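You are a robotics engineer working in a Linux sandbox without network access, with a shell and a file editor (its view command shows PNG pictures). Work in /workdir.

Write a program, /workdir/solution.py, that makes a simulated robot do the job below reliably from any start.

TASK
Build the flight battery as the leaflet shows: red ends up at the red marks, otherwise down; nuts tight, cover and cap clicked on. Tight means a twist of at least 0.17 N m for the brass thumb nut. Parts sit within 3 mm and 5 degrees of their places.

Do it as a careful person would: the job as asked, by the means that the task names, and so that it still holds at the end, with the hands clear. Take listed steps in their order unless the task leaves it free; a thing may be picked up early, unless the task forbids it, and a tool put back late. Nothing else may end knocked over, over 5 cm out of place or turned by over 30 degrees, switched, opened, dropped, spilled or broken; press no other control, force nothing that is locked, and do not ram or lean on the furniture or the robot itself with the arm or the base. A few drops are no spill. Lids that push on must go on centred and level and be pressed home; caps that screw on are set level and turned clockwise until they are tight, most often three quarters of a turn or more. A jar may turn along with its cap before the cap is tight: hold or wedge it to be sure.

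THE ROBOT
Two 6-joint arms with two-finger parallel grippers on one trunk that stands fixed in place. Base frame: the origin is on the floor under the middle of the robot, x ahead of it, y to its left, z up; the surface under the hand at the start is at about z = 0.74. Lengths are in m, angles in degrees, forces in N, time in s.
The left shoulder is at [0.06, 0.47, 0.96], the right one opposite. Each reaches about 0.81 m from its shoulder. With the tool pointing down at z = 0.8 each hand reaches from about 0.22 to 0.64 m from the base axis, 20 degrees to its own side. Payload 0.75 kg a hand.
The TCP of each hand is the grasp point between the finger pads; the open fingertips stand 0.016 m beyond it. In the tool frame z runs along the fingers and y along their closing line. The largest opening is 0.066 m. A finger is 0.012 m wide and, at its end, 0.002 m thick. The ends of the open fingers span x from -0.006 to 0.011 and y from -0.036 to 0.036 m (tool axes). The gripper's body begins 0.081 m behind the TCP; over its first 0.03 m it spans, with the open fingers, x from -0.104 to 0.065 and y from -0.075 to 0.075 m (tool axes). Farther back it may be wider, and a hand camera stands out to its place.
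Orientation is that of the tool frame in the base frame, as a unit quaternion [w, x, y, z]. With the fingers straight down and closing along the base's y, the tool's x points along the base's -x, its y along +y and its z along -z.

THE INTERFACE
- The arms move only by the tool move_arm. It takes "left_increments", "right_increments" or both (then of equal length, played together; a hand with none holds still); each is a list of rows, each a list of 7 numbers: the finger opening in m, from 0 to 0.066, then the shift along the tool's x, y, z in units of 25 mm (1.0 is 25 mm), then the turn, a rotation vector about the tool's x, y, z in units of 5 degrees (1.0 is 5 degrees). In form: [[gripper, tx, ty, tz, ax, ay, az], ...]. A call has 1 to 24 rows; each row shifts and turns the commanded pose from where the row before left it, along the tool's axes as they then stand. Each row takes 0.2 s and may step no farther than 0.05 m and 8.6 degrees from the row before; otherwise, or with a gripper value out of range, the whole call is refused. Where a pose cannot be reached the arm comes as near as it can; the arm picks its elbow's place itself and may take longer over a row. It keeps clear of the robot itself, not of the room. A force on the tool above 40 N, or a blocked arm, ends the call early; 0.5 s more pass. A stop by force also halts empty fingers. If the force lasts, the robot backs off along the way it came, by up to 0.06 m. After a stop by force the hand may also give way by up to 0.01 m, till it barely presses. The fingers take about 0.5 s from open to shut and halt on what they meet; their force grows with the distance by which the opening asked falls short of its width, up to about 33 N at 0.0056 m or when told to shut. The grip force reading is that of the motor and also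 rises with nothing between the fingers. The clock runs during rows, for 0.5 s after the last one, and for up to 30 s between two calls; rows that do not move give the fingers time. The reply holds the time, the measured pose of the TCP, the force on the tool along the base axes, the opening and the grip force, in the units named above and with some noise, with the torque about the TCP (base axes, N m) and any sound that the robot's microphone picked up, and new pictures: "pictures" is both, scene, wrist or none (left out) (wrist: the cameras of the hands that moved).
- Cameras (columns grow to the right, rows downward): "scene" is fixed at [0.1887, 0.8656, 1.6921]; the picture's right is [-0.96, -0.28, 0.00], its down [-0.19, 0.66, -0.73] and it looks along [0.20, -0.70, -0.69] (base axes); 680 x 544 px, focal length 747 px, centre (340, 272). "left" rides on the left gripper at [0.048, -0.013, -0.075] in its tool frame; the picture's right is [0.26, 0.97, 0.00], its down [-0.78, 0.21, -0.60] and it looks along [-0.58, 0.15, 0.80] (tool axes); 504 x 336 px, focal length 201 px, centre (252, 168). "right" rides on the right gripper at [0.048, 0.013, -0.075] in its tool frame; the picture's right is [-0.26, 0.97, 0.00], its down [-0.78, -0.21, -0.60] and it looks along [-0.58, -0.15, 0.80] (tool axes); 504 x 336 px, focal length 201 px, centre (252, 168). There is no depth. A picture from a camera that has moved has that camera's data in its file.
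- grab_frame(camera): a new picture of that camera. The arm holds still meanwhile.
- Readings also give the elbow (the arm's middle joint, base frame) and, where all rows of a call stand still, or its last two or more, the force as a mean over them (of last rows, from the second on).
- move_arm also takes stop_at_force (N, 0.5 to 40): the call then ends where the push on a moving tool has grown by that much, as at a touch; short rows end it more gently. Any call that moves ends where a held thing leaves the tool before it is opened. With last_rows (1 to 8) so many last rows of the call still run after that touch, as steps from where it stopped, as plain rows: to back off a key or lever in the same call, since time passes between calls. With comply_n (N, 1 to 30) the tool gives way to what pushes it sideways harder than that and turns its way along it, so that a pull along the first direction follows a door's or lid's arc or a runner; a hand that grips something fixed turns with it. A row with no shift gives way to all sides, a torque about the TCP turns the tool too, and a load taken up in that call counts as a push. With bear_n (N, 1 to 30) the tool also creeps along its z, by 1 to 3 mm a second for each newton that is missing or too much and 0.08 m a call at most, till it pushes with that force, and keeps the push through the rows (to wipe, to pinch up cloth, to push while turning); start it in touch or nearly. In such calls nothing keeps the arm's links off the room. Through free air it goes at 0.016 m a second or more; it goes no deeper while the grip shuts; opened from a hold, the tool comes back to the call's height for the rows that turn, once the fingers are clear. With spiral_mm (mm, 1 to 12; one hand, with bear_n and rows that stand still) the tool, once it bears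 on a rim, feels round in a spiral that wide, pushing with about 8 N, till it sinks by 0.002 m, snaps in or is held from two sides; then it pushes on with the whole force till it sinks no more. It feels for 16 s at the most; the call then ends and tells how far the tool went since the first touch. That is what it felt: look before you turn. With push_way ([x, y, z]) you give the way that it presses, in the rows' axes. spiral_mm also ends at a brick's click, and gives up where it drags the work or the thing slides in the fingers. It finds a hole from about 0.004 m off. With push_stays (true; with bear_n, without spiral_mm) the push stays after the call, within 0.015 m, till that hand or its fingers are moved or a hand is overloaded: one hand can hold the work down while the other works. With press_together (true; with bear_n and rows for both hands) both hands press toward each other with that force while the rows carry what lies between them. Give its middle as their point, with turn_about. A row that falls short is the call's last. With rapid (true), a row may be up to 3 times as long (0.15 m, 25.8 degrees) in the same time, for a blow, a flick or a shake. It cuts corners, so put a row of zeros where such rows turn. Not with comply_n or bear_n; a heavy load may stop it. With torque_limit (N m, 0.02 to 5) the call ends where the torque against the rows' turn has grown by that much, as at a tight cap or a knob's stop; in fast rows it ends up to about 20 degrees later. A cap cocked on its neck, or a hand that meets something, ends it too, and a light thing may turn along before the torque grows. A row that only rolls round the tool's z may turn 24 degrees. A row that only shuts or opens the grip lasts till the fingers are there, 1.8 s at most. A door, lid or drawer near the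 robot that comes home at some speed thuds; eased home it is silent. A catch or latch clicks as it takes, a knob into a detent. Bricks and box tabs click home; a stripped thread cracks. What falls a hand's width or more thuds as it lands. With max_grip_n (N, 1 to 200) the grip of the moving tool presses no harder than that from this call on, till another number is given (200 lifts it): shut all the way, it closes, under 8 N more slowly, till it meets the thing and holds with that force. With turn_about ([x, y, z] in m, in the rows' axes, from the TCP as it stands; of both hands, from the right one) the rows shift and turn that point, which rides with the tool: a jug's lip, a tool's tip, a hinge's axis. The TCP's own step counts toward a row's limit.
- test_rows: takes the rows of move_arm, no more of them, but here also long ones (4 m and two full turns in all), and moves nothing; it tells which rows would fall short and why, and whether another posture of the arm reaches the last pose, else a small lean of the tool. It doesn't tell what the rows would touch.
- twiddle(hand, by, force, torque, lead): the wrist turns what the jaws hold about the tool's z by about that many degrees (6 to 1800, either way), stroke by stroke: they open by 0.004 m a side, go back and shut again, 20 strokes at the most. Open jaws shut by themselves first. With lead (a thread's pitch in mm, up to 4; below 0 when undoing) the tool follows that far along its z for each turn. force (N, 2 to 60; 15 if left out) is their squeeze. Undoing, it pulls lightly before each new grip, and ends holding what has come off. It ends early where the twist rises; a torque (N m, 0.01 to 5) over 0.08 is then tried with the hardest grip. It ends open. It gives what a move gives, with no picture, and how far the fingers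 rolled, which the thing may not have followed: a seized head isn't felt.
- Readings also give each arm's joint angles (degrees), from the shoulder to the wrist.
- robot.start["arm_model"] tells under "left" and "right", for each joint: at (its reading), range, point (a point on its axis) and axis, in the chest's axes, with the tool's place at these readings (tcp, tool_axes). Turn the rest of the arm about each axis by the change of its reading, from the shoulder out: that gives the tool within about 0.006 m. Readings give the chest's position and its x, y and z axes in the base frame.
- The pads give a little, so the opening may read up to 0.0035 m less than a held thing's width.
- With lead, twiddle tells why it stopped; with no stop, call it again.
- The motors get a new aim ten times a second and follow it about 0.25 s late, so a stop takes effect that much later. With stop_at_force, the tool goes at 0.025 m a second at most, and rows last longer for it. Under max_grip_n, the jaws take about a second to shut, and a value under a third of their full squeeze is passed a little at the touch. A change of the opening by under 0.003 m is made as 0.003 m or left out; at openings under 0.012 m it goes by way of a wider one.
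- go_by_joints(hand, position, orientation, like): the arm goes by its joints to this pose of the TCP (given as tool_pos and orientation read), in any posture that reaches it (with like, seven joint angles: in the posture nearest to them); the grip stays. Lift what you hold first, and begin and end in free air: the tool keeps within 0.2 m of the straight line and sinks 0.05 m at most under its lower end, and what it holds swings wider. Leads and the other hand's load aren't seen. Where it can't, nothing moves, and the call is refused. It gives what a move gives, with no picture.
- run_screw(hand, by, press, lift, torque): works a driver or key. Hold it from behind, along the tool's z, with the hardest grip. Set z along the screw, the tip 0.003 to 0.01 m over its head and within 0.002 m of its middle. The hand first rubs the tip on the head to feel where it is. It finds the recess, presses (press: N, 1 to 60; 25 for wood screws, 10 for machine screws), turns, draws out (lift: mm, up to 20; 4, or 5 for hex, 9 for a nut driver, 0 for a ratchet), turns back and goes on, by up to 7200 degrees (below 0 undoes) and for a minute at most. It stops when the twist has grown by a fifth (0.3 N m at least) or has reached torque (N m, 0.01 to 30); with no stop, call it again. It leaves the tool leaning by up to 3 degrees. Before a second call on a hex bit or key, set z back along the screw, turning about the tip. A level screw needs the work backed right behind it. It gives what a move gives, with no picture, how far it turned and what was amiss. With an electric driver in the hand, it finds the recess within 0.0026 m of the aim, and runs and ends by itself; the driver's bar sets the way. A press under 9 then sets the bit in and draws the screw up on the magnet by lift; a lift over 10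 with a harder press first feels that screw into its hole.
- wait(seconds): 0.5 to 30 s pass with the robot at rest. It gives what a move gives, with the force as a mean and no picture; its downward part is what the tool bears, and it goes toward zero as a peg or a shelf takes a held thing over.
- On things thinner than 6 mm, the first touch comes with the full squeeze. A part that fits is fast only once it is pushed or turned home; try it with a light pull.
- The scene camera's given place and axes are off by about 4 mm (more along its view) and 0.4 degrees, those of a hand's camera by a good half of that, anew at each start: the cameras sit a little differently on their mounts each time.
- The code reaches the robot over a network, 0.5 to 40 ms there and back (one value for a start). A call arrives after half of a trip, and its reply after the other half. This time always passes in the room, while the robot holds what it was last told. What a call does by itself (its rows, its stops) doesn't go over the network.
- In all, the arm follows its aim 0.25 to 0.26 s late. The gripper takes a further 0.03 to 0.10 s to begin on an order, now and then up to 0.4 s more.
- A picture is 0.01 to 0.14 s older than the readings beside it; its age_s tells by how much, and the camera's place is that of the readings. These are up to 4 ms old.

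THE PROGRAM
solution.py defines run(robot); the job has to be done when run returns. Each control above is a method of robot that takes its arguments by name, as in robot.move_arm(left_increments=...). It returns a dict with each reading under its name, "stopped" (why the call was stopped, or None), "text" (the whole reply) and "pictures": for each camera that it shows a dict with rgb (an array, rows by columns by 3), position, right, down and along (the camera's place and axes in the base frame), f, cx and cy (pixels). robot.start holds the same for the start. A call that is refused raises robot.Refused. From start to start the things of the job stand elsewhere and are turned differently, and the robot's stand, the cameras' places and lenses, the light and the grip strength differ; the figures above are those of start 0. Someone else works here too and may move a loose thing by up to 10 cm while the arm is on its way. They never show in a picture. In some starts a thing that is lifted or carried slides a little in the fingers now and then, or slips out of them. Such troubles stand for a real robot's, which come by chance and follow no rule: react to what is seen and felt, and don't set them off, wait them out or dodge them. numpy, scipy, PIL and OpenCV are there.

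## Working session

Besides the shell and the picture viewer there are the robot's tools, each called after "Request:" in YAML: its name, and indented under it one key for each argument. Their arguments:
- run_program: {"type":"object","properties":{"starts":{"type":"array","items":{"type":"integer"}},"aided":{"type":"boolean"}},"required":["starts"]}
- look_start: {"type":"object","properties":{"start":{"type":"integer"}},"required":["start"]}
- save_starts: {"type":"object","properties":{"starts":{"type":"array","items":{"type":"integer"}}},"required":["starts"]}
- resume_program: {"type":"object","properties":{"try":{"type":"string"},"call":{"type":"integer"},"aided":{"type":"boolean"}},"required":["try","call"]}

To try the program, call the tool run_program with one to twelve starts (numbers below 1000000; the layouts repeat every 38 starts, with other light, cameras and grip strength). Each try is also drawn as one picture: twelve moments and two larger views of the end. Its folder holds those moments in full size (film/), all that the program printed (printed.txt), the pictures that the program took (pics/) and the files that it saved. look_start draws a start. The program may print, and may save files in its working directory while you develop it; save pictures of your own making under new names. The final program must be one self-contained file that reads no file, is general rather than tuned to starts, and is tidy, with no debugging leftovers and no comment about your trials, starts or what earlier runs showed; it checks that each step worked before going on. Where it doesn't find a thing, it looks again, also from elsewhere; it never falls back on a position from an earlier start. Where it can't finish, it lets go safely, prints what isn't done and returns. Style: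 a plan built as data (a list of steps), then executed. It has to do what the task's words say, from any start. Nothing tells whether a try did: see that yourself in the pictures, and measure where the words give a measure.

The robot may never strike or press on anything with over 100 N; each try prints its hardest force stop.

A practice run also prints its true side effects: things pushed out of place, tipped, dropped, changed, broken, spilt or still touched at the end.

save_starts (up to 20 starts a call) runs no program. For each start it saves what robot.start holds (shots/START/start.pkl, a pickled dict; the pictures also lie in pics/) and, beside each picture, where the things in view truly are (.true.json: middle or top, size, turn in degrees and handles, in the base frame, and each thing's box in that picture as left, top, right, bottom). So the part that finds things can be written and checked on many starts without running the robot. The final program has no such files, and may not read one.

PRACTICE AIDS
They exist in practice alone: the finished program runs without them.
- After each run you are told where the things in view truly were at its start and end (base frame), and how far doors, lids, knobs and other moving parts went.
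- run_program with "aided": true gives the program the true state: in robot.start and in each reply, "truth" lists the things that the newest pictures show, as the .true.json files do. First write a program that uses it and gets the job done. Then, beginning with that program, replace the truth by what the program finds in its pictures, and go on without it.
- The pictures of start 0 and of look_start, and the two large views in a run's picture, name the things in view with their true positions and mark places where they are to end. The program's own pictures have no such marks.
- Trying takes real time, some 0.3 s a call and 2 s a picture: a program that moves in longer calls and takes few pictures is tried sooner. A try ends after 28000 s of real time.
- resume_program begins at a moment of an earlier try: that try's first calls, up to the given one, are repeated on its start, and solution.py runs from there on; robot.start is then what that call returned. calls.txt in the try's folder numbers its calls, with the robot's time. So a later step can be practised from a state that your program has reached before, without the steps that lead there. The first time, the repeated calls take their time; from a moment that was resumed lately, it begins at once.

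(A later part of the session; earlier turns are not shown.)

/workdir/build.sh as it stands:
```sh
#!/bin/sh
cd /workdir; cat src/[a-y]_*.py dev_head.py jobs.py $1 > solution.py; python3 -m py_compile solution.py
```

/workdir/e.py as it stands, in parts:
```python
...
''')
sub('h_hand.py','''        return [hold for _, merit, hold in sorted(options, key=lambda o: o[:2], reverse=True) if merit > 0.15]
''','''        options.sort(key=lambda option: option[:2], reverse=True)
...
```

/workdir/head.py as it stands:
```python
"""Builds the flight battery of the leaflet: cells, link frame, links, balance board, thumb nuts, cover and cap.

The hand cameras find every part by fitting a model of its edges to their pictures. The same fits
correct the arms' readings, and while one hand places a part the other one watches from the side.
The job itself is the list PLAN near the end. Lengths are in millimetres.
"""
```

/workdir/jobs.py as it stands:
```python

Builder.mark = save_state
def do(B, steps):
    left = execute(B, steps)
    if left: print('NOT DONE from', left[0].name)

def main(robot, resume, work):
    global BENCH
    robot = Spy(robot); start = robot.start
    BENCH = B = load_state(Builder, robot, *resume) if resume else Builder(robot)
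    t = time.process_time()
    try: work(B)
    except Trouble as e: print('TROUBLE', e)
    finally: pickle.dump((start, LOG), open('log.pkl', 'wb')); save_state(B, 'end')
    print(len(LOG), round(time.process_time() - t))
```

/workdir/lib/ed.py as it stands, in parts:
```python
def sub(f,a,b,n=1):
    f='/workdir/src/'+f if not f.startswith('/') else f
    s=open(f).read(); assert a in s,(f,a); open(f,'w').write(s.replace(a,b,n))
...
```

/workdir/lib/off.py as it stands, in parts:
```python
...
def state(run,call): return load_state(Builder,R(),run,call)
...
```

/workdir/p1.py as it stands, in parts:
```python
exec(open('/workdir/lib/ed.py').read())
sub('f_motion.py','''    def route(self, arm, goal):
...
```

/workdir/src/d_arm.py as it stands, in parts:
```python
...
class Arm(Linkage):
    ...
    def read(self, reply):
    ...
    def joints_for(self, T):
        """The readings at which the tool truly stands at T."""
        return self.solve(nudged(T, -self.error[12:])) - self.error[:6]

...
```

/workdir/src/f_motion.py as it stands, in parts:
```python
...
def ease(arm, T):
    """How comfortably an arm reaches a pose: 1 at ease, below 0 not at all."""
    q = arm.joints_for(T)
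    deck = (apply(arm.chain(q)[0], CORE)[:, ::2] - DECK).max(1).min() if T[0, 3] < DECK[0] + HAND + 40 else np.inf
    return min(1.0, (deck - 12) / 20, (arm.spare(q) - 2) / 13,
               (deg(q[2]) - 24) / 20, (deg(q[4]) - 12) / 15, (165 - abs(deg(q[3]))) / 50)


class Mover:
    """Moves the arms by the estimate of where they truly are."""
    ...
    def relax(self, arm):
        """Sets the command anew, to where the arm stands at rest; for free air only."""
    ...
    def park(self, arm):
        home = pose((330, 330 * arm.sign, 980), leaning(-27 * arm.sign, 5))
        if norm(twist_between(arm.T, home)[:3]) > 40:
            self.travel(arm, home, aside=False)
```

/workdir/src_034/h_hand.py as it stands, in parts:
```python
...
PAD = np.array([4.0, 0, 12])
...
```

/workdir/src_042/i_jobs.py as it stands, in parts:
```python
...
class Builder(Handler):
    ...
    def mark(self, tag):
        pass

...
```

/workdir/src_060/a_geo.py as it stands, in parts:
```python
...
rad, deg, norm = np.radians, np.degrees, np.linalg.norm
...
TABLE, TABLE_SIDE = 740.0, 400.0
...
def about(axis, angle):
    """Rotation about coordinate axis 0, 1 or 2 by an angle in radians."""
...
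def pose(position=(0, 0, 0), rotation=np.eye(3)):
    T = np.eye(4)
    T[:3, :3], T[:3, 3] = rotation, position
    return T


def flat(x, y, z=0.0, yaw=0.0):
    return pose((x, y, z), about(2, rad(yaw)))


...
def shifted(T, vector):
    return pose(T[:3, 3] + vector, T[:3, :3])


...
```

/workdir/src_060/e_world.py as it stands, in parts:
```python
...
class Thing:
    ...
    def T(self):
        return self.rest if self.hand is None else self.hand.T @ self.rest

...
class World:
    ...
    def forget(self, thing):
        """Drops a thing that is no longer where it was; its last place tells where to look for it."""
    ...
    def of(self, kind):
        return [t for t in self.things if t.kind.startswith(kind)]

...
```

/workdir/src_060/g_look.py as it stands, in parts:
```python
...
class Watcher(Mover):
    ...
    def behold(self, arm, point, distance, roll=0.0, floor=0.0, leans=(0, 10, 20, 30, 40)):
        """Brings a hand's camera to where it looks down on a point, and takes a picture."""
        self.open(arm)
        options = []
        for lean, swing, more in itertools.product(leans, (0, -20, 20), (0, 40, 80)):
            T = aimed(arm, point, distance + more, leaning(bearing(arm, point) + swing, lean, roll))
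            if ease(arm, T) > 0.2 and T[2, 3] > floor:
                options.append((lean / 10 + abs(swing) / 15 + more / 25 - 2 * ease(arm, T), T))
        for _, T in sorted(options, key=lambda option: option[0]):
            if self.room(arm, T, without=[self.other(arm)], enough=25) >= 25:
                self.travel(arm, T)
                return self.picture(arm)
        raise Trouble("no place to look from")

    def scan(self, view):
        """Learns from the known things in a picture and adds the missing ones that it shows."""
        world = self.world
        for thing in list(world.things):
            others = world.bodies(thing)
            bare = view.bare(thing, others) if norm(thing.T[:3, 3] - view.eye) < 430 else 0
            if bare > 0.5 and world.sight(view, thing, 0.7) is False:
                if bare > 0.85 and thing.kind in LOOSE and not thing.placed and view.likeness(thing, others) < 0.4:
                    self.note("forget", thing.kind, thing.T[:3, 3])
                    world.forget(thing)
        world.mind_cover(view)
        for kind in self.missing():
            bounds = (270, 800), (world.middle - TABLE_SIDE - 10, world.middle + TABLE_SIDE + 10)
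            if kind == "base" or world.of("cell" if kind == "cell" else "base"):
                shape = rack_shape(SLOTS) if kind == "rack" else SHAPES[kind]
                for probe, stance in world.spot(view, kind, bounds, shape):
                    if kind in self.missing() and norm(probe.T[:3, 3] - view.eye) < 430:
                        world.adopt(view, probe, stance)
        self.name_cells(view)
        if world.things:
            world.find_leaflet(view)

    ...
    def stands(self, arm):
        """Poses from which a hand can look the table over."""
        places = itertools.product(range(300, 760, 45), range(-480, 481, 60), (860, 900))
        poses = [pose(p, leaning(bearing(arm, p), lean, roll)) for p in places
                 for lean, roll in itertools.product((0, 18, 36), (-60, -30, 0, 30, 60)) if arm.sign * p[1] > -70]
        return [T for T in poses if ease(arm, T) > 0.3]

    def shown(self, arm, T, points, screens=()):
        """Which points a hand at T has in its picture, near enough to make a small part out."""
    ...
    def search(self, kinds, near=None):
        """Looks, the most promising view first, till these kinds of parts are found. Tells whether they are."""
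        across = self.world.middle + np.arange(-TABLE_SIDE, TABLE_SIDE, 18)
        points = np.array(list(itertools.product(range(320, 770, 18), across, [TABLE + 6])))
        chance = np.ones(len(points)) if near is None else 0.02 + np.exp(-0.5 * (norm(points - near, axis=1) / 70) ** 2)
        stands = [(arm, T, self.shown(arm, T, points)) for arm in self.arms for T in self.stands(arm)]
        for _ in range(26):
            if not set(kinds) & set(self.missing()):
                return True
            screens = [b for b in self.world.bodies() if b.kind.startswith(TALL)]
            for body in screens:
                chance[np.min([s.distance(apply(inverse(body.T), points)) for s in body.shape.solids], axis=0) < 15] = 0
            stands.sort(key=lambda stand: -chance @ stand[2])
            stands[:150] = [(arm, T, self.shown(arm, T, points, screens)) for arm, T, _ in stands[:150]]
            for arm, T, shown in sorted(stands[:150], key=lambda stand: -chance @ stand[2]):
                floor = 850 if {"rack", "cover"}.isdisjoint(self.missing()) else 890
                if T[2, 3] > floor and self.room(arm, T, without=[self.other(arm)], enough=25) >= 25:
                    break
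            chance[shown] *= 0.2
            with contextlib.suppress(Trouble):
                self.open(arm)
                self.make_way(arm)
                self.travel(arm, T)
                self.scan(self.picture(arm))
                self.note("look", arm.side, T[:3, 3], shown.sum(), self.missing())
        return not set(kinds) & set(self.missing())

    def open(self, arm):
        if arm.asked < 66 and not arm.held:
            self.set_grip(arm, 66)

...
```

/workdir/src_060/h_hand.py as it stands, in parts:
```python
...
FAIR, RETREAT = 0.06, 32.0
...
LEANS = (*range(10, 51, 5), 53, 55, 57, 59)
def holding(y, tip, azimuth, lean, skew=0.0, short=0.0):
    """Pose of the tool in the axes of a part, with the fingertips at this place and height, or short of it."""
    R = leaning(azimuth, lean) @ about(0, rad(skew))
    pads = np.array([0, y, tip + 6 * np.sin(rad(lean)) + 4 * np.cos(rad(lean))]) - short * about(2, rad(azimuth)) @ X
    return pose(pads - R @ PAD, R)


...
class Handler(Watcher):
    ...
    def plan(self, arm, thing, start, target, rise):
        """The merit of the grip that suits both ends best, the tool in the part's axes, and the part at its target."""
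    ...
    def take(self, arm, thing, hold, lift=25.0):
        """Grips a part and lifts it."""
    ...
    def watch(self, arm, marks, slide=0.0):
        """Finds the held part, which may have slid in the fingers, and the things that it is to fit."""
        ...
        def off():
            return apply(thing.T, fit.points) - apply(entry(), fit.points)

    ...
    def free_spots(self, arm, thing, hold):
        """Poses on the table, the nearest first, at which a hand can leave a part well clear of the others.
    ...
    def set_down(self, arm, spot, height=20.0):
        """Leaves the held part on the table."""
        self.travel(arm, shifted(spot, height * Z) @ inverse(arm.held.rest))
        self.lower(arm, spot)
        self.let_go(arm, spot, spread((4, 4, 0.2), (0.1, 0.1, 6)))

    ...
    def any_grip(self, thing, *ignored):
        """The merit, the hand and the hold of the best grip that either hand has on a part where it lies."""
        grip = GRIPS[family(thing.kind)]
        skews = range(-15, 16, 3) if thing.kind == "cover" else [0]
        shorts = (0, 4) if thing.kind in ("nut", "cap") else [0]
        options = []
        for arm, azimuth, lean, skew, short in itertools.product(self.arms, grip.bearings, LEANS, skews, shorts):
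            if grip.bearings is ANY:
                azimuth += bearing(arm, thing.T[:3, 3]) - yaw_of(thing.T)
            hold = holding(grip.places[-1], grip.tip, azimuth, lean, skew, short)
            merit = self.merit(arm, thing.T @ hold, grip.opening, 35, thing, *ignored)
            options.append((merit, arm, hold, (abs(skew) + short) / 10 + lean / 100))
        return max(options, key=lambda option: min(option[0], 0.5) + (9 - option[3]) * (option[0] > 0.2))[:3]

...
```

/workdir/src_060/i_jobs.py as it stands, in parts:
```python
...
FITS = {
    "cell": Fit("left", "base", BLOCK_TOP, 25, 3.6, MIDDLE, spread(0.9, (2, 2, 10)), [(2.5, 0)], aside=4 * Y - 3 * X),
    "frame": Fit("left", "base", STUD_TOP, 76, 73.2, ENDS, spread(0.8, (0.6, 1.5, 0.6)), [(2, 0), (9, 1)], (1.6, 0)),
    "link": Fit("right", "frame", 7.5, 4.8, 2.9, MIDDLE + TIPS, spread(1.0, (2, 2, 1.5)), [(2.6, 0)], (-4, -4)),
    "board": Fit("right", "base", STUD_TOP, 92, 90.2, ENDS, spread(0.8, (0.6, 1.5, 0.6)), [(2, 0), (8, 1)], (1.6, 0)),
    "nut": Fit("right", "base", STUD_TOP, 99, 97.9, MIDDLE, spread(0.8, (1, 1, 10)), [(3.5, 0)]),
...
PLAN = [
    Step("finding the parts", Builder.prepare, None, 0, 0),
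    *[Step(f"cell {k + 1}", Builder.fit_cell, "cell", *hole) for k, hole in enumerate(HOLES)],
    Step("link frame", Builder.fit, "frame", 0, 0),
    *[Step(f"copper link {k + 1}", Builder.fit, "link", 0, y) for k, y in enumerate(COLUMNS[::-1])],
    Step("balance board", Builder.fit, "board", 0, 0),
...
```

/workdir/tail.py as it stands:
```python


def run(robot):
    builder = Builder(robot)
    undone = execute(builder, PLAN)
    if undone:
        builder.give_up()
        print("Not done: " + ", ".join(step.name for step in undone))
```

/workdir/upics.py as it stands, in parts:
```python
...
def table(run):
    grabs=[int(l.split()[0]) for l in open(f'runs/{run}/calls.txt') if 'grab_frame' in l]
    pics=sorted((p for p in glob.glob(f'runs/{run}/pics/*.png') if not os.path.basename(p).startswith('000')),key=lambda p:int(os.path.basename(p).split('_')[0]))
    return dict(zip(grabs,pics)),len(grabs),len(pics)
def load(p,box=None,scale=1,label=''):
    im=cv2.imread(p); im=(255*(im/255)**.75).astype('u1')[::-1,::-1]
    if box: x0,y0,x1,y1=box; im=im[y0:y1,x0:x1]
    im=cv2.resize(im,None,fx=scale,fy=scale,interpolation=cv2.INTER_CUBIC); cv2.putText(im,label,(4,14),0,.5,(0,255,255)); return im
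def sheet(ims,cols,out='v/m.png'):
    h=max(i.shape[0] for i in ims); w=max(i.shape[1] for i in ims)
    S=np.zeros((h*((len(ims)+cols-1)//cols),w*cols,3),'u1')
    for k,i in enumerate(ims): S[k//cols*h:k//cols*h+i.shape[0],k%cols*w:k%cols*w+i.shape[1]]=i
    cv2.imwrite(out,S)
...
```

```bash
cd /workdir && sed -n '/def blobs/,/^    def [a-z]*(/p' src/c_view.py; grep -n "TABLE_SIDE =\|TABLE =" src/*.py; cat > near.py <<'E'
exec(open('/workdir/lib/off.py').read())
B=state('062_start258',325); arm=B.right; W=B.world; Mover.note=lambda *a,**k:None
links=sorted(W.of('link'),key=lambda t:norm(t.T[:3,3]-arm.shoulder)); link=links[0]
for t in links[1:]: W.things.remove(t)
fit=FITS['link']; target=W.of('frame')[0].T@flat(0,37.5,fit.release)
for y in (-20,-100,-212,-320,-400):
    row=[]
    for x in (245,265,294,320,345):
        s=''
        for yaw in (-38,-22,0,35):
            link.rest=flat(x,y,TABLE,yaw)
            m=B.plan(arm,link,link.T,target,32)[0]
            if m>FAIR: s+='D'
            else:
                m,a,h=B.any_grip(link); s+=('s' if a is arm else 'l') if m>FAIR else '-'
        row.append('%d %s'%(x,s))
    print(y,*row)
pts=np.array([(x,y,TABLE+6) for y in (-20,-100,-212,-320,-400,100,200) for x in (245,265,294,320)],float)
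n=sum(B.shown(a,T,pts).astype(int) for a in B.arms for T in B.stands(a)); print(n.reshape(-1,4))
E
OMP_NUM_THREADS=1 python3 near.py; python3 upics.py 061_start258 2 1.2 343 345 347 349
```

```text
    def blobs(self, look, others, bounds):
        """Middles of the patches of a part's colour, as they lie at its height within the bounds."""
        (x0, x1), (y0, y1) = bounds
        grid = np.stack(np.meshgrid(np.arange(x0, x1, 2.0), np.arange(y0, y1, 2.0), [TABLE + look.height]), -1)[:, :, 0]
        pixels = self.project(grid)
        covered = cv2.dilate(self.silhouette(others), np.ones((5, 5), np.uint8))
        mask = (self.inside(pixels) & (unit(grid - self.eye)[..., 2] < -0.42) & coloured(look, self.sample(pixels))
                & (self.sample(pixels, covered, cv2.INTER_NEAREST)[..., 0] == 0))
        mask = cv2.morphologyEx(mask.astype(np.uint8), cv2.MORPH_OPEN, np.ones((2, 2), np.uint8))
        count, labels = cv2.connectedComponents(cv2.dilate(mask, np.ones((1 + look.gap // 2,) * 2, np.uint8)))
        patches = sorted((grid[(labels == k) & (mask > 0)] for k in range(1, count)), key=len, reverse=True)
        return [np.mean(cv2.boxPoints(cv2.minAreaRect(p[:, :2].astype(np.float32))), axis=0)
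                for p in patches if look.area[0] <= 4 * len(p) <= look.area[1]]
src/a_geo.py:14:TABLE, TABLE_SIDE = 740.0, 400.0
-20 245 llll 265 llll 294 llll 320 llll 345 llll
-100 245 sssl 265 llss 294 ssss 320 ssss 345 ssss
-212 245 sss- 265 sss- 294 ssss 320 ssss 345 ssss
-320 245 sss- 265 sss- 294 sss- 320 ssss 345 ssss
-400 245 ss-- 265 ss-- 294 ss-s 320 ss-s 345 ssss
[[ 79 126 195 267]
 [ 66 100 172 228]
 [ 41  56 105 137]
 [ 34  59  84 129]
 [ 38  58  90 112]
 [ 69 102 172 239]
 [ 47  66 109 147]]
122 122
```

View /workdir/v/m.png

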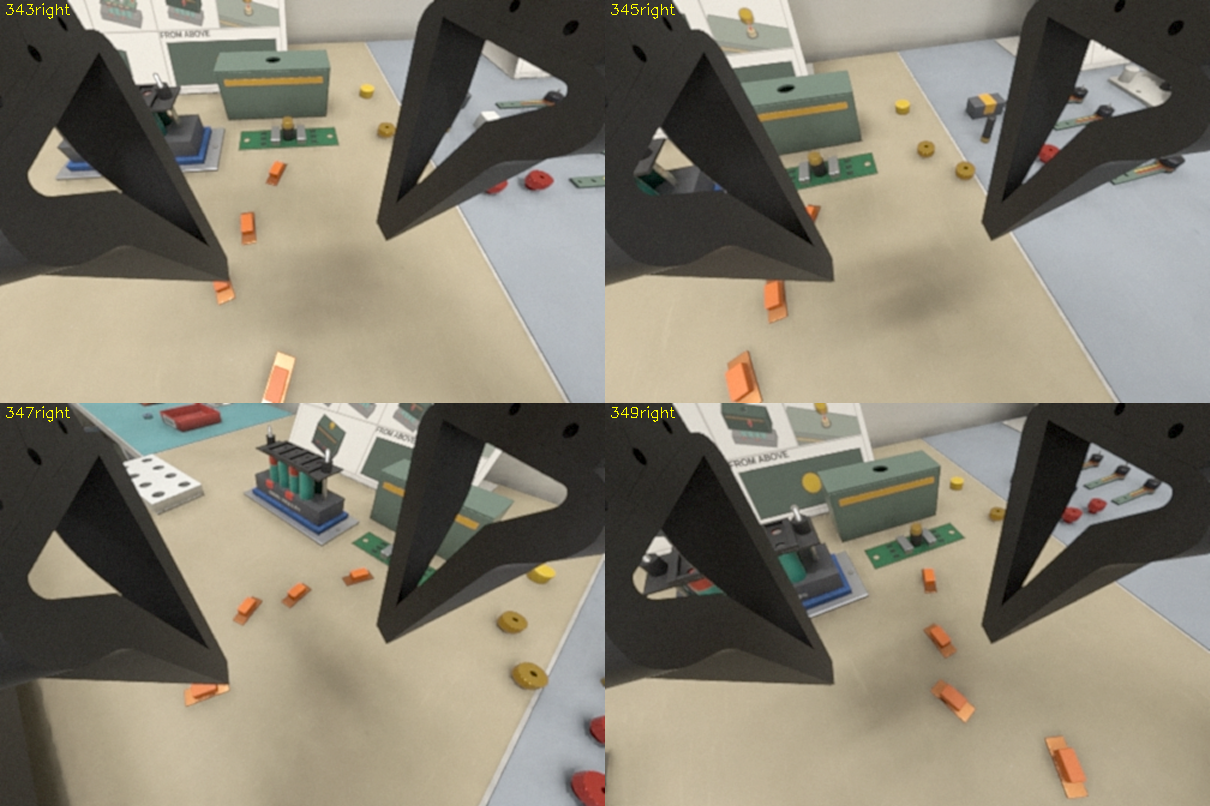

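```bash
cd /workdir && python3 - <<'E'
s=open('near.py').read()
s=s.replace("@flat(0,37.5,fit.release)","@flat(0,37.5,fit.release)@pose(rotation=about(0,rad(4)))")
s=s.split('pts=np.array')[0]+'''
for x,y,yaw in ((294,-320,35),(265,-212,35),(265,-400,0)):
    for lean in (-20,-10,0,10,20):
        T=flat(x,y,TABLE,yaw)@holding(0,6,0,lean); print(x,y,lean,deg(arm.joints_for(T)),'%.2f %.2f'%(ease(arm,T),ease(arm,shifted(T,35*Z))))
'''
open('near.py','w').write(s)
E
OMP_NUM_THREADS=1 python3 near.py
```

```text
-20 245 llll 265 llll 294 llll 320 llll 345 Dlll
-100 245 sssl 265 llss 294 ssss 320 ssss 345 Dsss
-212 245 sss- 265 sss- 294 ssss 320 ssss 345 Dsss
-320 245 sss- 265 sss- 294 sss- 320 ssss 345 Dsss
-400 245 ss-- 265 ss-- 294 ss-s 320 ss-s 345 ssss
294 -320 -20 [ 35.97  27.76 120.05  -4.98  50.94  -2.21] 1.00 1.00
294 -320 -10 [ 35.79  22.05 128.19  -4.83  38.51  -2.46] 1.00 1.00
294 -320 0 [ 35.56  17.3  136.19  -4.47  25.27  -2.98] 0.88 1.00
294 -320 10 [ 35.25  13.98 143.92  -2.99  10.87  -4.7 ] -0.08 0.49
294 -320 20 [  34.83   12.85  151.18  164.62    2.53 -172.67] -0.63 -0.50
265 -212 -20 [ 51.25  33.31 108.07   1.13  57.01   8.9 ] 1.00 1.00
265 -212 -10 [ 52.56  27.6  116.58  -0.79  44.36  11.18] 0.94 0.98
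265 -212 0 [ 54.19  22.83 124.78  -4.49  31.21  15.64] 0.37 0.46
265 -212 10 [ 56.21  19.36 132.57 -14.53  17.71  26.9 ] -0.24 0.02
265 -212 20 [ 58.68  17.72 139.74 -65.34   6.93  79.55] -1.01 -0.56
265 -400 -20 [ 16.77  21.31 134.5    2.72  42.53   7.18] 1.00 1.00
265 -400 -10 [ 18.73  15.68 141.83   0.9   30.9   10.42] 1.00 1.00
265 -400 0 [ 21.4   11.16 149.05  -4.45  18.51  17.86] 0.43 1.00
265 -400 10 [ 25.08   8.46 155.97 -35.7    6.15  52.26] -0.39 0.30
265 -400 20 [  30.23    8.79  162.32 -137.31   11.4   158.8 ] -0.66 -0.21
```

```bash
cd /workdir && python3 - <<'E'
exec(open('lib/ed.py').read())
sub('h_hand.py','''tip + 6 * np.sin(rad(lean)) + 4 * np.cos(rad(lean))]) - short * about(2, rad(azimuth)) @ X
    return pose(pads - R @ PAD, R)''','''tip + 6 * np.sin(rad(abs(lean))) + 4 * np.cos(rad(lean))])
    return pose(pads - short * about(2, rad(azimuth)) @ X - R @ PAD, R)''')
sub('h_hand.py','''        options = []
        for arm, azimuth, lean, skew, short in itertools.product(self.arms, grip.bearings, LEANS, skews, shorts):''',
'''        leans, options = (-20, -10, 0) + LEANS, []
        for arm, azimuth, lean, skew, short in itertools.product(self.arms, grip.bearings, leans, skews, shorts):''')
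sub('h_hand.py','(abs(skew) + short) / 10 + lean / 100))','(abs(skew) + short) / 10 + abs(lean) / 100 + (lean <= 0)))')
sub('g_look.py','bounds = (270, 800)','bounds = (230, 800)')
sub('g_look.py','''        points = np.array(list(itertools.product(range(320, 770, 18), across, [TABLE + 6])))''',
'''        points = np.array(list(itertools.product(range(320 if near is None else 266, 770, 18), across, [TABLE + 6])))''')
s=open('near.py').read().split('for x,y,yaw in')[0]
s=s.replace("""m,a,h=B.any_grip(link); s+=('s' if a is arm else 'l') if m>FAIR else '-'""",
"""m,a,h=B.any_grip(link)
                def suits(spot):
                    merit, hold, _ = B.plan(arm, link, spot, target, 32)
                    return merit > FAIR and B.merit(arm, spot @ hold, 27, 35, link) > 0.8
                spot=next(filter(suits,itertools.islice(B.free_spots(a,link,h),120)),None)
                s+='-' if m<0 else '?' if spot is None else 's' if a is arm else 'l'""")
open('near.py','w').write(s)
E
OMP_NUM_THREADS=1 python3 near.py
cat > moved1.py <<'E'
def work(B):
    for a in B.arms: B.relax(a)
    B.right.asked = 27.0
    do(B, PLAN[[s.name for s in PLAN].index('copper link 1'):][:4])
def run(robot): main(robot, ('062_start258', 325), work)
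E
./build.sh moved1.py
```

```text
-20 245 ?lll 265 llll 294 llll 320 llll 345 Dlll
-100 245 sssl 265 llss 294 ssss 320 ssss 345 Dsss
-212 245 ssss 265 ssss 294 ssss 320 ssss 345 Dsss
-320 245 ssss 265 ssss 294 ssss 320 ssss 345 Dsss
-400 245 ssss 265 ssss 294 ssss 320 ssss 345 ssss
```

Request:
resume_program:
  try: "061_start258"
  call: 342

```text
start 258: the program ran to its end; ended at 731 s after 122 calls; force stops 0; side effects: none; picture: runs/065_start258/film.png
truly, at the start (base frame, m): round cell middle [0.391, 0.289, 0.781], turned 94.0 degrees; round cell middle [0.441, 0.293, 0.781], turned 94.0 degrees; round cell middle [0.395, 0.239, 0.781], turned 94.0 degrees; round cell middle [0.444, 0.243, 0.781], turned 94.0 degrees; round cell middle [0.398, 0.19, 0.781], turned 94.0 degrees; round cell middle [0.448, 0.193, 0.781], turned 94.0 degrees; round cell middle [0.402, 0.14, 0.781], turned 94.0 degrees; round cell middle [0.451, 0.143, 0.781], turned 94.0 degrees; link frame middle [0.611, 0.255, 0.748], turned -96.0 degrees; copper link middle [0.379, -0.158, 0.746], turned -70.0 degrees; copper link middle [0.519, -0.214, 0.746], turned -113.0 degrees; copper link middle [0.438, -0.181, 0.746], turned -84.0 degrees; copper link middle [0.355, -0.279, 0.746], turned -110.0 degrees; balance board middle [0.591, -0.233, 0.756], turned -91.0 degrees; brass thumb nut middle [0.534, -0.415, 0.747], turned -53.0 degrees; brass thumb nut middle [0.588, -0.38, 0.747], turned -75.0 degrees
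truly, at the end (base frame, m): round cell middle [0.588, -0.067, 0.786], turned 146.0 degrees; round cell middle [0.562, -0.042, 0.786], turned -173.0 degrees; round cell middle [0.562, -0.066, 0.786], turned 145.0 degrees; round cell middle [0.563, -0.016, 0.786], turned -32.0 degrees; round cell middle [0.563, 0.008, 0.786], turned -125.0 degrees; round cell middle [0.588, 0.008, 0.786], turned 174.0 degrees; link frame middle [0.574, -0.029, 0.829], turned -90.0 degrees; copper link middle [0.574, -0.018, 0.83], turned -90.0 degrees; copper link middle [0.573, -0.043, 0.83], turned -90.0 degrees; copper link middle [0.574, 0.007, 0.83], turned -90.0 degrees; copper link middle [0.574, -0.067, 0.83], turned -90.0 degrees; balance board middle [0.591, -0.233, 0.756], turned -91.0 degrees; brass thumb nut middle [0.534, -0.415, 0.747], turned -53.0 degrees; brass thumb nut middle [0.588, -0.38, 0.747], turned -75.0 degrees; battery cover middle [0.671, -0.217, 0.78], turned -91.0 degrees; connector cap middle [0.7, -0.377, 0.747], turned -70.0 degrees
copper link 3: the link is not where it was
122 15
```

```bash
cd /workdir && grep -E "choose|fetch| to |look|STATE|TROUBLE|shut|gone" runs/065_start258/notes.txt | cut -c1-130; grep -B12 -A14 "fingers missed the \(frame\|link\)" runs/0[45]*/notes.txt | cut -c6-150 | head -70
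```

```text
327 choose link 0.42
337 shut 10.90 [ 0.66  0.7  -0.09  0.   -0.    0.  ]
338 STATE lifted
350 STATE lowered
354 STATE copper link 1
354 choose link 0.51
365 shut 10.90 [ 1.49  1.8   1.04  0.01 -0.   -0.  ]
366 STATE lifted
377 STATE lowered
381 STATE copper link 2
381 choose link 0.47
385 gone link 0.00 0.51
385 TROUBLE copper link 3 the link is not where it was
389 look right [ 345. -240.  900.] 115 ['link']
391 look right [ 345. -300.  900.] 117 []
391 choose link 0.48
401 shut 10.90 [ 0.02  0.97  0.86  0.01 -0.   -0.01]
402 STATE lifted
414 STATE lowered
418 STATE copper link 3
418 choose link 0.14
431 shut 10.90 [ 0.4   0.57  1.04 -0.    0.01 -0.  ]
432 STATE lifted
443 STATE lowered
447 STATE copper link 4
447 STATE end
040_start6/notes.txt-360 choose frame -1
040_start6/notes.txt-360 fetch frame left 0.53
040_start6/notes.txt-360 to [610. 180. 740.] 0.32
040_start6/notes.txt-364 seen 0.71 [636.72 168.29 740.02]
040_start6/notes.txt-366 settle 0 -9.35 366 [ 2.45 -1.35  0.   -0.15 -0.82  0.18]
040_start6/notes.txt-367 settle 1 -8.06 367 [ 0.97 -0.89  0.   -0.09 -0.5  -0.31]
040_start6/notes.txt-368 dipped [-1.47  0.66 -7.6 ]
040_start6/notes.txt-369 settle 0 -2.32 369 [-1.16  1.   -2.32  0.17  0.32  0.04]
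040_start6/notes.txt-370 settle 1 -1.94 370 [-1.41  1.12 -1.94  0.25  0.53 -0.07]
040_start6/notes.txt-371 settle 2 -1.94 371 [-1.34  1.03 -1.94  0.29  0.63 -0.08]
040_start6/notes.txt-372 at grip True 0.74 [ 1.04 -1.1   2.01 -0.01 -0.01  0.  ]
040_start6/notes.txt-373 shut 0.00 [ 1.07  1.28  2.29  0.01 -0.01  0.  ]
040_start6/notes.txt:375 TROUBLE link frame the fingers missed the frame
040_start6/notes.txt-379 look left [570. 180. 900.] 109 []
040_start6/notes.txt-379 choose frame -1
040_start6/notes.txt-379 fetch frame left 0.57
040_start6/notes.txt-379 to [610. 180. 740.] 0.96
040_start6/notes.txt-382 seen 0.98 [632.02 188.03 739.98]
040_start6/notes.txt-384 settle 0 -9.94 384 [ 2.93 -1.96  0.   -0.31 -0.95  0.09]
040_start6/notes.txt-385 settle 1 -10.00 385 [-1.03 -0.18  0.   -0.05 -0.05  0.01]
040_start6/notes.txt-386 dipped [ 0.08 -1.86 -7.89]
040_start6/notes.txt-387 settle 0 -1.22 387 [-0.67  0.68 -1.22  0.05  0.29  0.05]
040_start6/notes.txt-388 at grip True 0.97 [ 0.6  -0.64  1.1  -0.   -0.01 -0.  ]
040_start6/notes.txt-389 shut 14.40 [ 0.4  -0.83  0.3  -0.   -0.   -0.  ]
040_start6/notes.txt-392 frame 1.00 [True, None] 0.66 None [-1.13 -0.09  0.21] [ 0.45 -0.22 -0.07]
040_start6/notes.txt-394 lower [0.83 0.96 0.5 ] [ 0.24 -0.17  0.18]
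040_start6/notes.txt-396 hold [ 0.   63.   13.07] 45.00

042_start15/notes.txt- [-0.24  0.56 15.19]] [ 0.03 -0.15 -0.07]
042_start15/notes.txt-383 TROUBLE link frame the frame does not sit in its place
042_start15/notes.txt-383 choose frame -1
042_start15/notes.txt-383 fetch frame left 0.92
042_start15/notes.txt-383 to [580. 210. 740.] 0.05
042_start15/notes.txt-386 seen 0.62 [575.76 -27.58 836.14]
042_start15/notes.txt-388 settle 0 -10.42 388 [ 0.78 -1.68  0.   -0.71 -0.55  0.1 ]
042_start15/notes.txt-389 settle 1 -6.28 389 [ 0.77 -0.74  0.   -0.48 -0.44  0.12]
042_start15/notes.txt-390 dipped [ -2.73   0.78 -13.83]
042_start15/notes.txt-391 settle 0 -1.34 391 [ 0.13  0.76 -1.34  0.02  0.15  0.19]
042_start15/notes.txt-392 at grip False 0.08 [-0.16 -0.76  1.34 -0.   -0.   -0.  ]
042_start15/notes.txt-393 shut 4.70 [ 0.18 -0.66  1.32 -0.01 -0.   -0.  ]
042_start15/notes.txt:395 TROUBLE link frame the fingers missed the frame
042_start15/notes.txt-400 look right [435. -60. 900.] 115 ['frame']
042_start15/notes.txt-402 look right [ 570. -120.  900.] 86 ['frame']
042_start15/notes.txt-408 look left [570. 120. 900.] 106 ['frame']
042_start15/notes.txt-413 look right [435. -60. 900.] 117 ['frame']
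042_start15/notes.txt-418 look left [480. 120. 860.] 96 ['frame']
042_start15/notes.txt-422 look right [ 480. -300.  900.] 128 ['frame']
042_start15/notes.txt-425 look right [615. -60. 900.] 44 ['frame']
042_start15/notes.txt-431 look left [570. 240. 900.] 129 ['frame']
042_start15/notes.txt-433 look right [ 345. -180.  900.] 119 ['frame']
042_start15/notes.txt-435 look right [ 660. -360.  900.] 76 ['frame']
042_start15/notes.txt-437 look left [435. 240. 900.] 109 ['frame']
042_start15/notes.txt-439 look left [615.  60. 860.] 50 ['frame']
042_start15/notes.txt-444 look right [390. -60. 900.] 93 ['frame']
042_start15/notes.txt-448 look left [615. 300. 860.] 87 ['frame']
```

```bash
cd /workdir && cat > moved2.py <<'E'
def work(B):
    W, arm = B.world, B.right
    links = sorted(W.of('link'), key=lambda t: t.T[0, 3])
    for link, (x, y, yaw) in zip(links, ((294, -212, -21), (262, -320, 30), (265, -110, 8))):
        spot, was = flat(x, y, TABLE, yaw), link.T[:3, 3].copy()
        hold = max((holding(0, 6, 0, lean) for lean in (-20, -10, 0, 10, 20)), key=lambda h: min(B.merit(arm, T @ h, 27, 35, link) for T in (spot, link.T)))
        B.take(arm, link, hold, 8); B.watch(arm, [], 1.0); B.set_down(arm, spot, 8)
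    B.park(arm)
    for link in links[:3]: link.taken = None
    for link in links[:2]: W.forget(link)
    W.last_seen['link'] = np.array([355., -279, TABLE])
    B.mark('moved')
    do(B, PLAN[[s.name for s in PLAN].index('copper link 1'):][:4])
def run(robot): main(robot, ('062_start258', 325), work)
E
./build.sh moved2.py
```

```text
(no output)
```

Request:
resume_program:
  try: "062_start258"
  call: 325

```text
start 258: the program ran to its end; ended at 828 s after 233 calls; force stops 0; side effects: none; picture: runs/066_start258/film.png
truly, at the start (base frame, m): round cell middle [0.391, 0.289, 0.781], turned 94.0 degrees; round cell middle [0.441, 0.293, 0.781], turned 94.0 degrees; round cell middle [0.395, 0.239, 0.781], turned 94.0 degrees; round cell middle [0.444, 0.243, 0.781], turned 94.0 degrees; round cell middle [0.398, 0.19, 0.781], turned 94.0 degrees; round cell middle [0.448, 0.193, 0.781], turned 94.0 degrees; round cell middle [0.402, 0.14, 0.781], turned 94.0 degrees; round cell middle [0.451, 0.143, 0.781], turned 94.0 degrees; link frame middle [0.611, 0.255, 0.748], turned -96.0 degrees; copper link middle [0.379, -0.158, 0.746], turned -70.0 degrees; copper link middle [0.519, -0.214, 0.746], turned -113.0 degrees; copper link middle [0.438, -0.181, 0.746], turned -84.0 degrees; copper link middle [0.355, -0.279, 0.746], turned -110.0 degrees; balance board middle [0.591, -0.233, 0.756], turned -91.0 degrees; brass thumb nut middle [0.534, -0.415, 0.747], turned -53.0 degrees; brass thumb nut middle [0.588, -0.38, 0.747], turned -75.0 degrees
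truly, at the end (base frame, m): round cell middle [0.587, -0.067, 0.786], turned 146.0 degrees; round cell middle [0.562, -0.042, 0.786], turned -173.0 degrees; round cell middle [0.563, -0.067, 0.786], turned 149.0 degrees; round cell middle [0.562, -0.017, 0.786], turned -31.0 degrees; round cell middle [0.563, 0.008, 0.786], turned -126.0 degrees; link frame middle [0.574, -0.03, 0.829], turned -90.0 degrees; copper link middle [0.573, -0.068, 0.83], turned -90.0 degrees; copper link middle [0.574, 0.007, 0.83], turned -90.0 degrees; copper link middle [0.573, -0.043, 0.83], turned -90.0 degrees; copper link middle [0.574, -0.018, 0.83], turned -90.0 degrees; balance board middle [0.591, -0.233, 0.756], turned -91.0 degrees; brass thumb nut middle [0.534, -0.415, 0.747], turned -53.0 degrees; brass thumb nut middle [0.588, -0.38, 0.747], turned -75.0 degrees; battery cover middle [0.671, -0.217, 0.78], turned -91.0 degrees; connector cap middle [0.7, -0.377, 0.747], turned -70.0 degrees; battery base middle [0.575, -0.029, 0.799], turned -90.0 degrees
233 18
```

```bash
cd /workdir && grep -E "choose|fetch| to |look|STATE (co|mov)|TROUBLE|seen|gone|HEARD" runs/066_start258/notes.txt | cut -c1-130 | sed -n '7,$p'; cat > miss.py <<'E'
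import sys,json,itertools,numpy as np,cv2
from upics import table,sheet,load
ims=[]
for spec in sys.argv[1:]:
    run,s,k=spec.split(':'); T,_,_=table(run); ns=sorted(T); side={n:T[n].split('_')[-1][:-4] for n in ns}
    paired={n for n in ns if (n+1 in T and side[n+1]!=side[n]) or (n-1 in T and side[n-1]!=side[n])}
    groups=[list(g) for kk,g in itertools.groupby([n for n in ns if n>min(paired)],key=lambda n:n in paired) if not kk]
    print(run,[(g[0],len(g)) for g in groups[:16]])
    g=next(g for g in groups[int(k):] if len(g)>=6)
    ims+=[load(T[n],(90,60,420,336),.64,run[9:]+' %d'%n) for n in g[:6]]
sheet(ims,6)
E
python3 miss.py 060_start248:left:7 061_start256:left:7 060_start244:right:10
```

```text
391 seen 0.99 [ 523.49 -222.72  739.91]
417 STATE copper link 1
417 choose link -1.73
417 fetch link right 1.16
417 to [ 370. -210.  740.] -20.34
421 seen 0.94 [ 294.61 -210.32  739.95]
441 seen 0.98 [ 368.99 -210.12  739.92]
465 STATE copper link 2
465 choose link -1.73
465 fetch link right 1.19
465 to [ 370. -120.  740.] 8.27
470 seen 0.94 [ 265.16 -109.82  739.93]
488 seen 0.92 [ 372.14 -120.04  739.89]
511 STATE copper link 3
511 choose link -1.76
511 fetch link right 0.66
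511 to [ 370. -330.  740.] 64.84
515 seen 0.98 [ 263.51 -318.61  739.98]
535 seen 0.99 [ 369.75 -329.63  739.97]
558 STATE copper link 4
060_start248 [(67, 3), (92, 3), (123, 3), (150, 3), (178, 3), (206, 3), (234, 3), (267, 7), (314, 3), (346, 3), (373, 3), (402, 3), (420, 3), (448, 3), (481, 3), (513, 3)]
061_start256 [(83, 3), (114, 3), (144, 3), (172, 3), (202, 3), (238, 3), (270, 3), (300, 7), (338, 3), (374, 3), (407, 3), (433, 3), (462, 3), (491, 3), (522, 3), (551, 3)]
060_start244 [(81, 3), (108, 3), (137, 3), (163, 3), (194, 3), (229, 3), (260, 3), (290, 3), (313, 3), (348, 3), (383, 3), (413, 7), (460, 3), (490, 3), (519, 3), (552, 3)]
```

View /workdir/v/m.png

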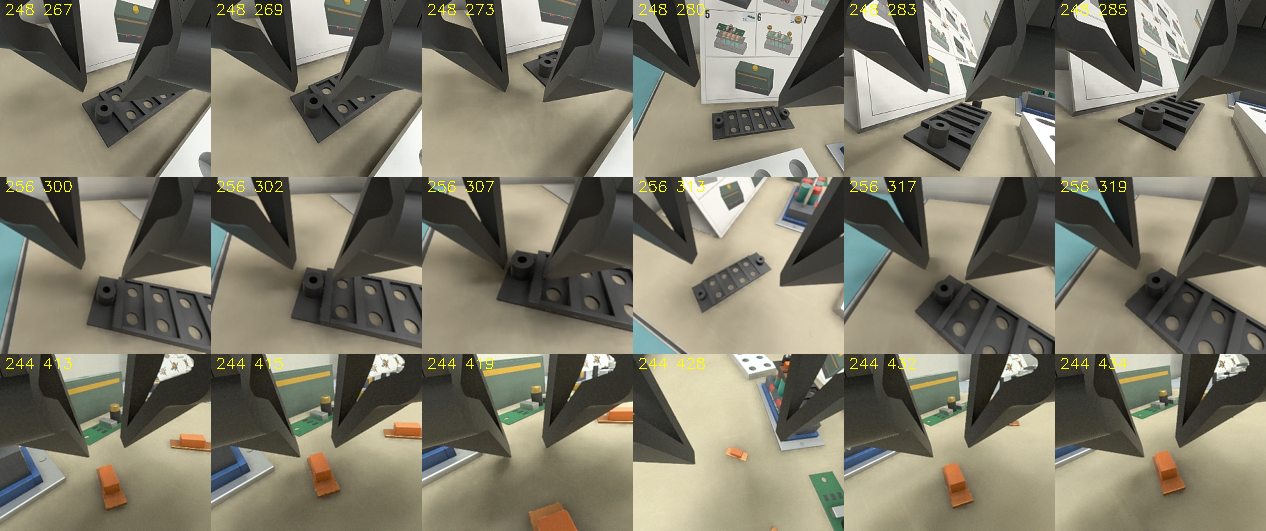

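```bash
cd /workdir && python3 final.py && cp solution.py v/final_067.py && cp -r src src_067 && diff v/final_060.py solution.py
```

```text
617a618,621
> # The robot keeps the core of each hand (tool axes) ahead of this x or over this z, clear of its own deck.
> CORE = np.array([(0, 0, -13)] + [(x, y, z) for x, y in ((14, 0), (0, 28), (0, -28)) for z in range(-46, -201, -22)])
> DECK = np.array([221.0, 842.0])
> 
982c986,988
<     return min(1.0, (arm.spare(q) - 2) / 13, (deg(q[2]) - 24) / 20, (deg(q[4]) - 12) / 15, (165 - abs(deg(q[3]))) / 50)
---
>     deck = (apply(arm.chain(q)[0], CORE)[:, ::2] - DECK).max(1).min() if T[0, 3] < DECK[0] + HAND + 40 else np.inf
>     return min(1.0, (deck - 12) / 20, (arm.spare(q) - 2) / 13,
>                (deg(q[2]) - 24) / 20, (deg(q[4]) - 12) / 15, (165 - abs(deg(q[3]))) / 50)
1221c1227
<             bounds = (270, 800), (world.middle - TABLE_SIDE - 10, world.middle + TABLE_SIDE + 10)
---
>             bounds = (230, 800), (world.middle - TABLE_SIDE - 10, world.middle + TABLE_SIDE + 10)
1288c1294
<         points = np.array(list(itertools.product(range(320, 770, 18), across, [TABLE + 6])))
---
>         points = np.array(list(itertools.product(range(320 if near is None else 266, 770, 18), across, [TABLE + 6])))
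1439,1440c1445,1446
<     pads = np.array([0, y, tip + 6 * np.sin(rad(lean)) + 4 * np.cos(rad(lean))]) - short * about(2, rad(azimuth)) @ X
<     return pose(pads - R @ PAD, R)
---
>     pads = np.array([0, y, tip + 6 * np.sin(rad(abs(lean))) + 4 * np.cos(rad(lean))])
>     return pose(pads - short * about(2, rad(azimuth)) @ X - R @ PAD, R)
1705,1706c1711,1712
<         options = []
<         for arm, azimuth, lean, skew, short in itertools.product(self.arms, grip.bearings, LEANS, skews, shorts):
---
>         leans, options = (-20, -10, 0) + LEANS, []
>         for arm, azimuth, lean, skew, short in itertools.product(self.arms, grip.bearings, leans, skews, shorts):
1711c1717
<             options.append((merit, arm, hold, (abs(skew) + short) / 10 + lean / 100))
---
>             options.append((merit, arm, hold, (abs(skew) + short) / 10 + abs(lean) / 100 + (lean <= 0)))
```

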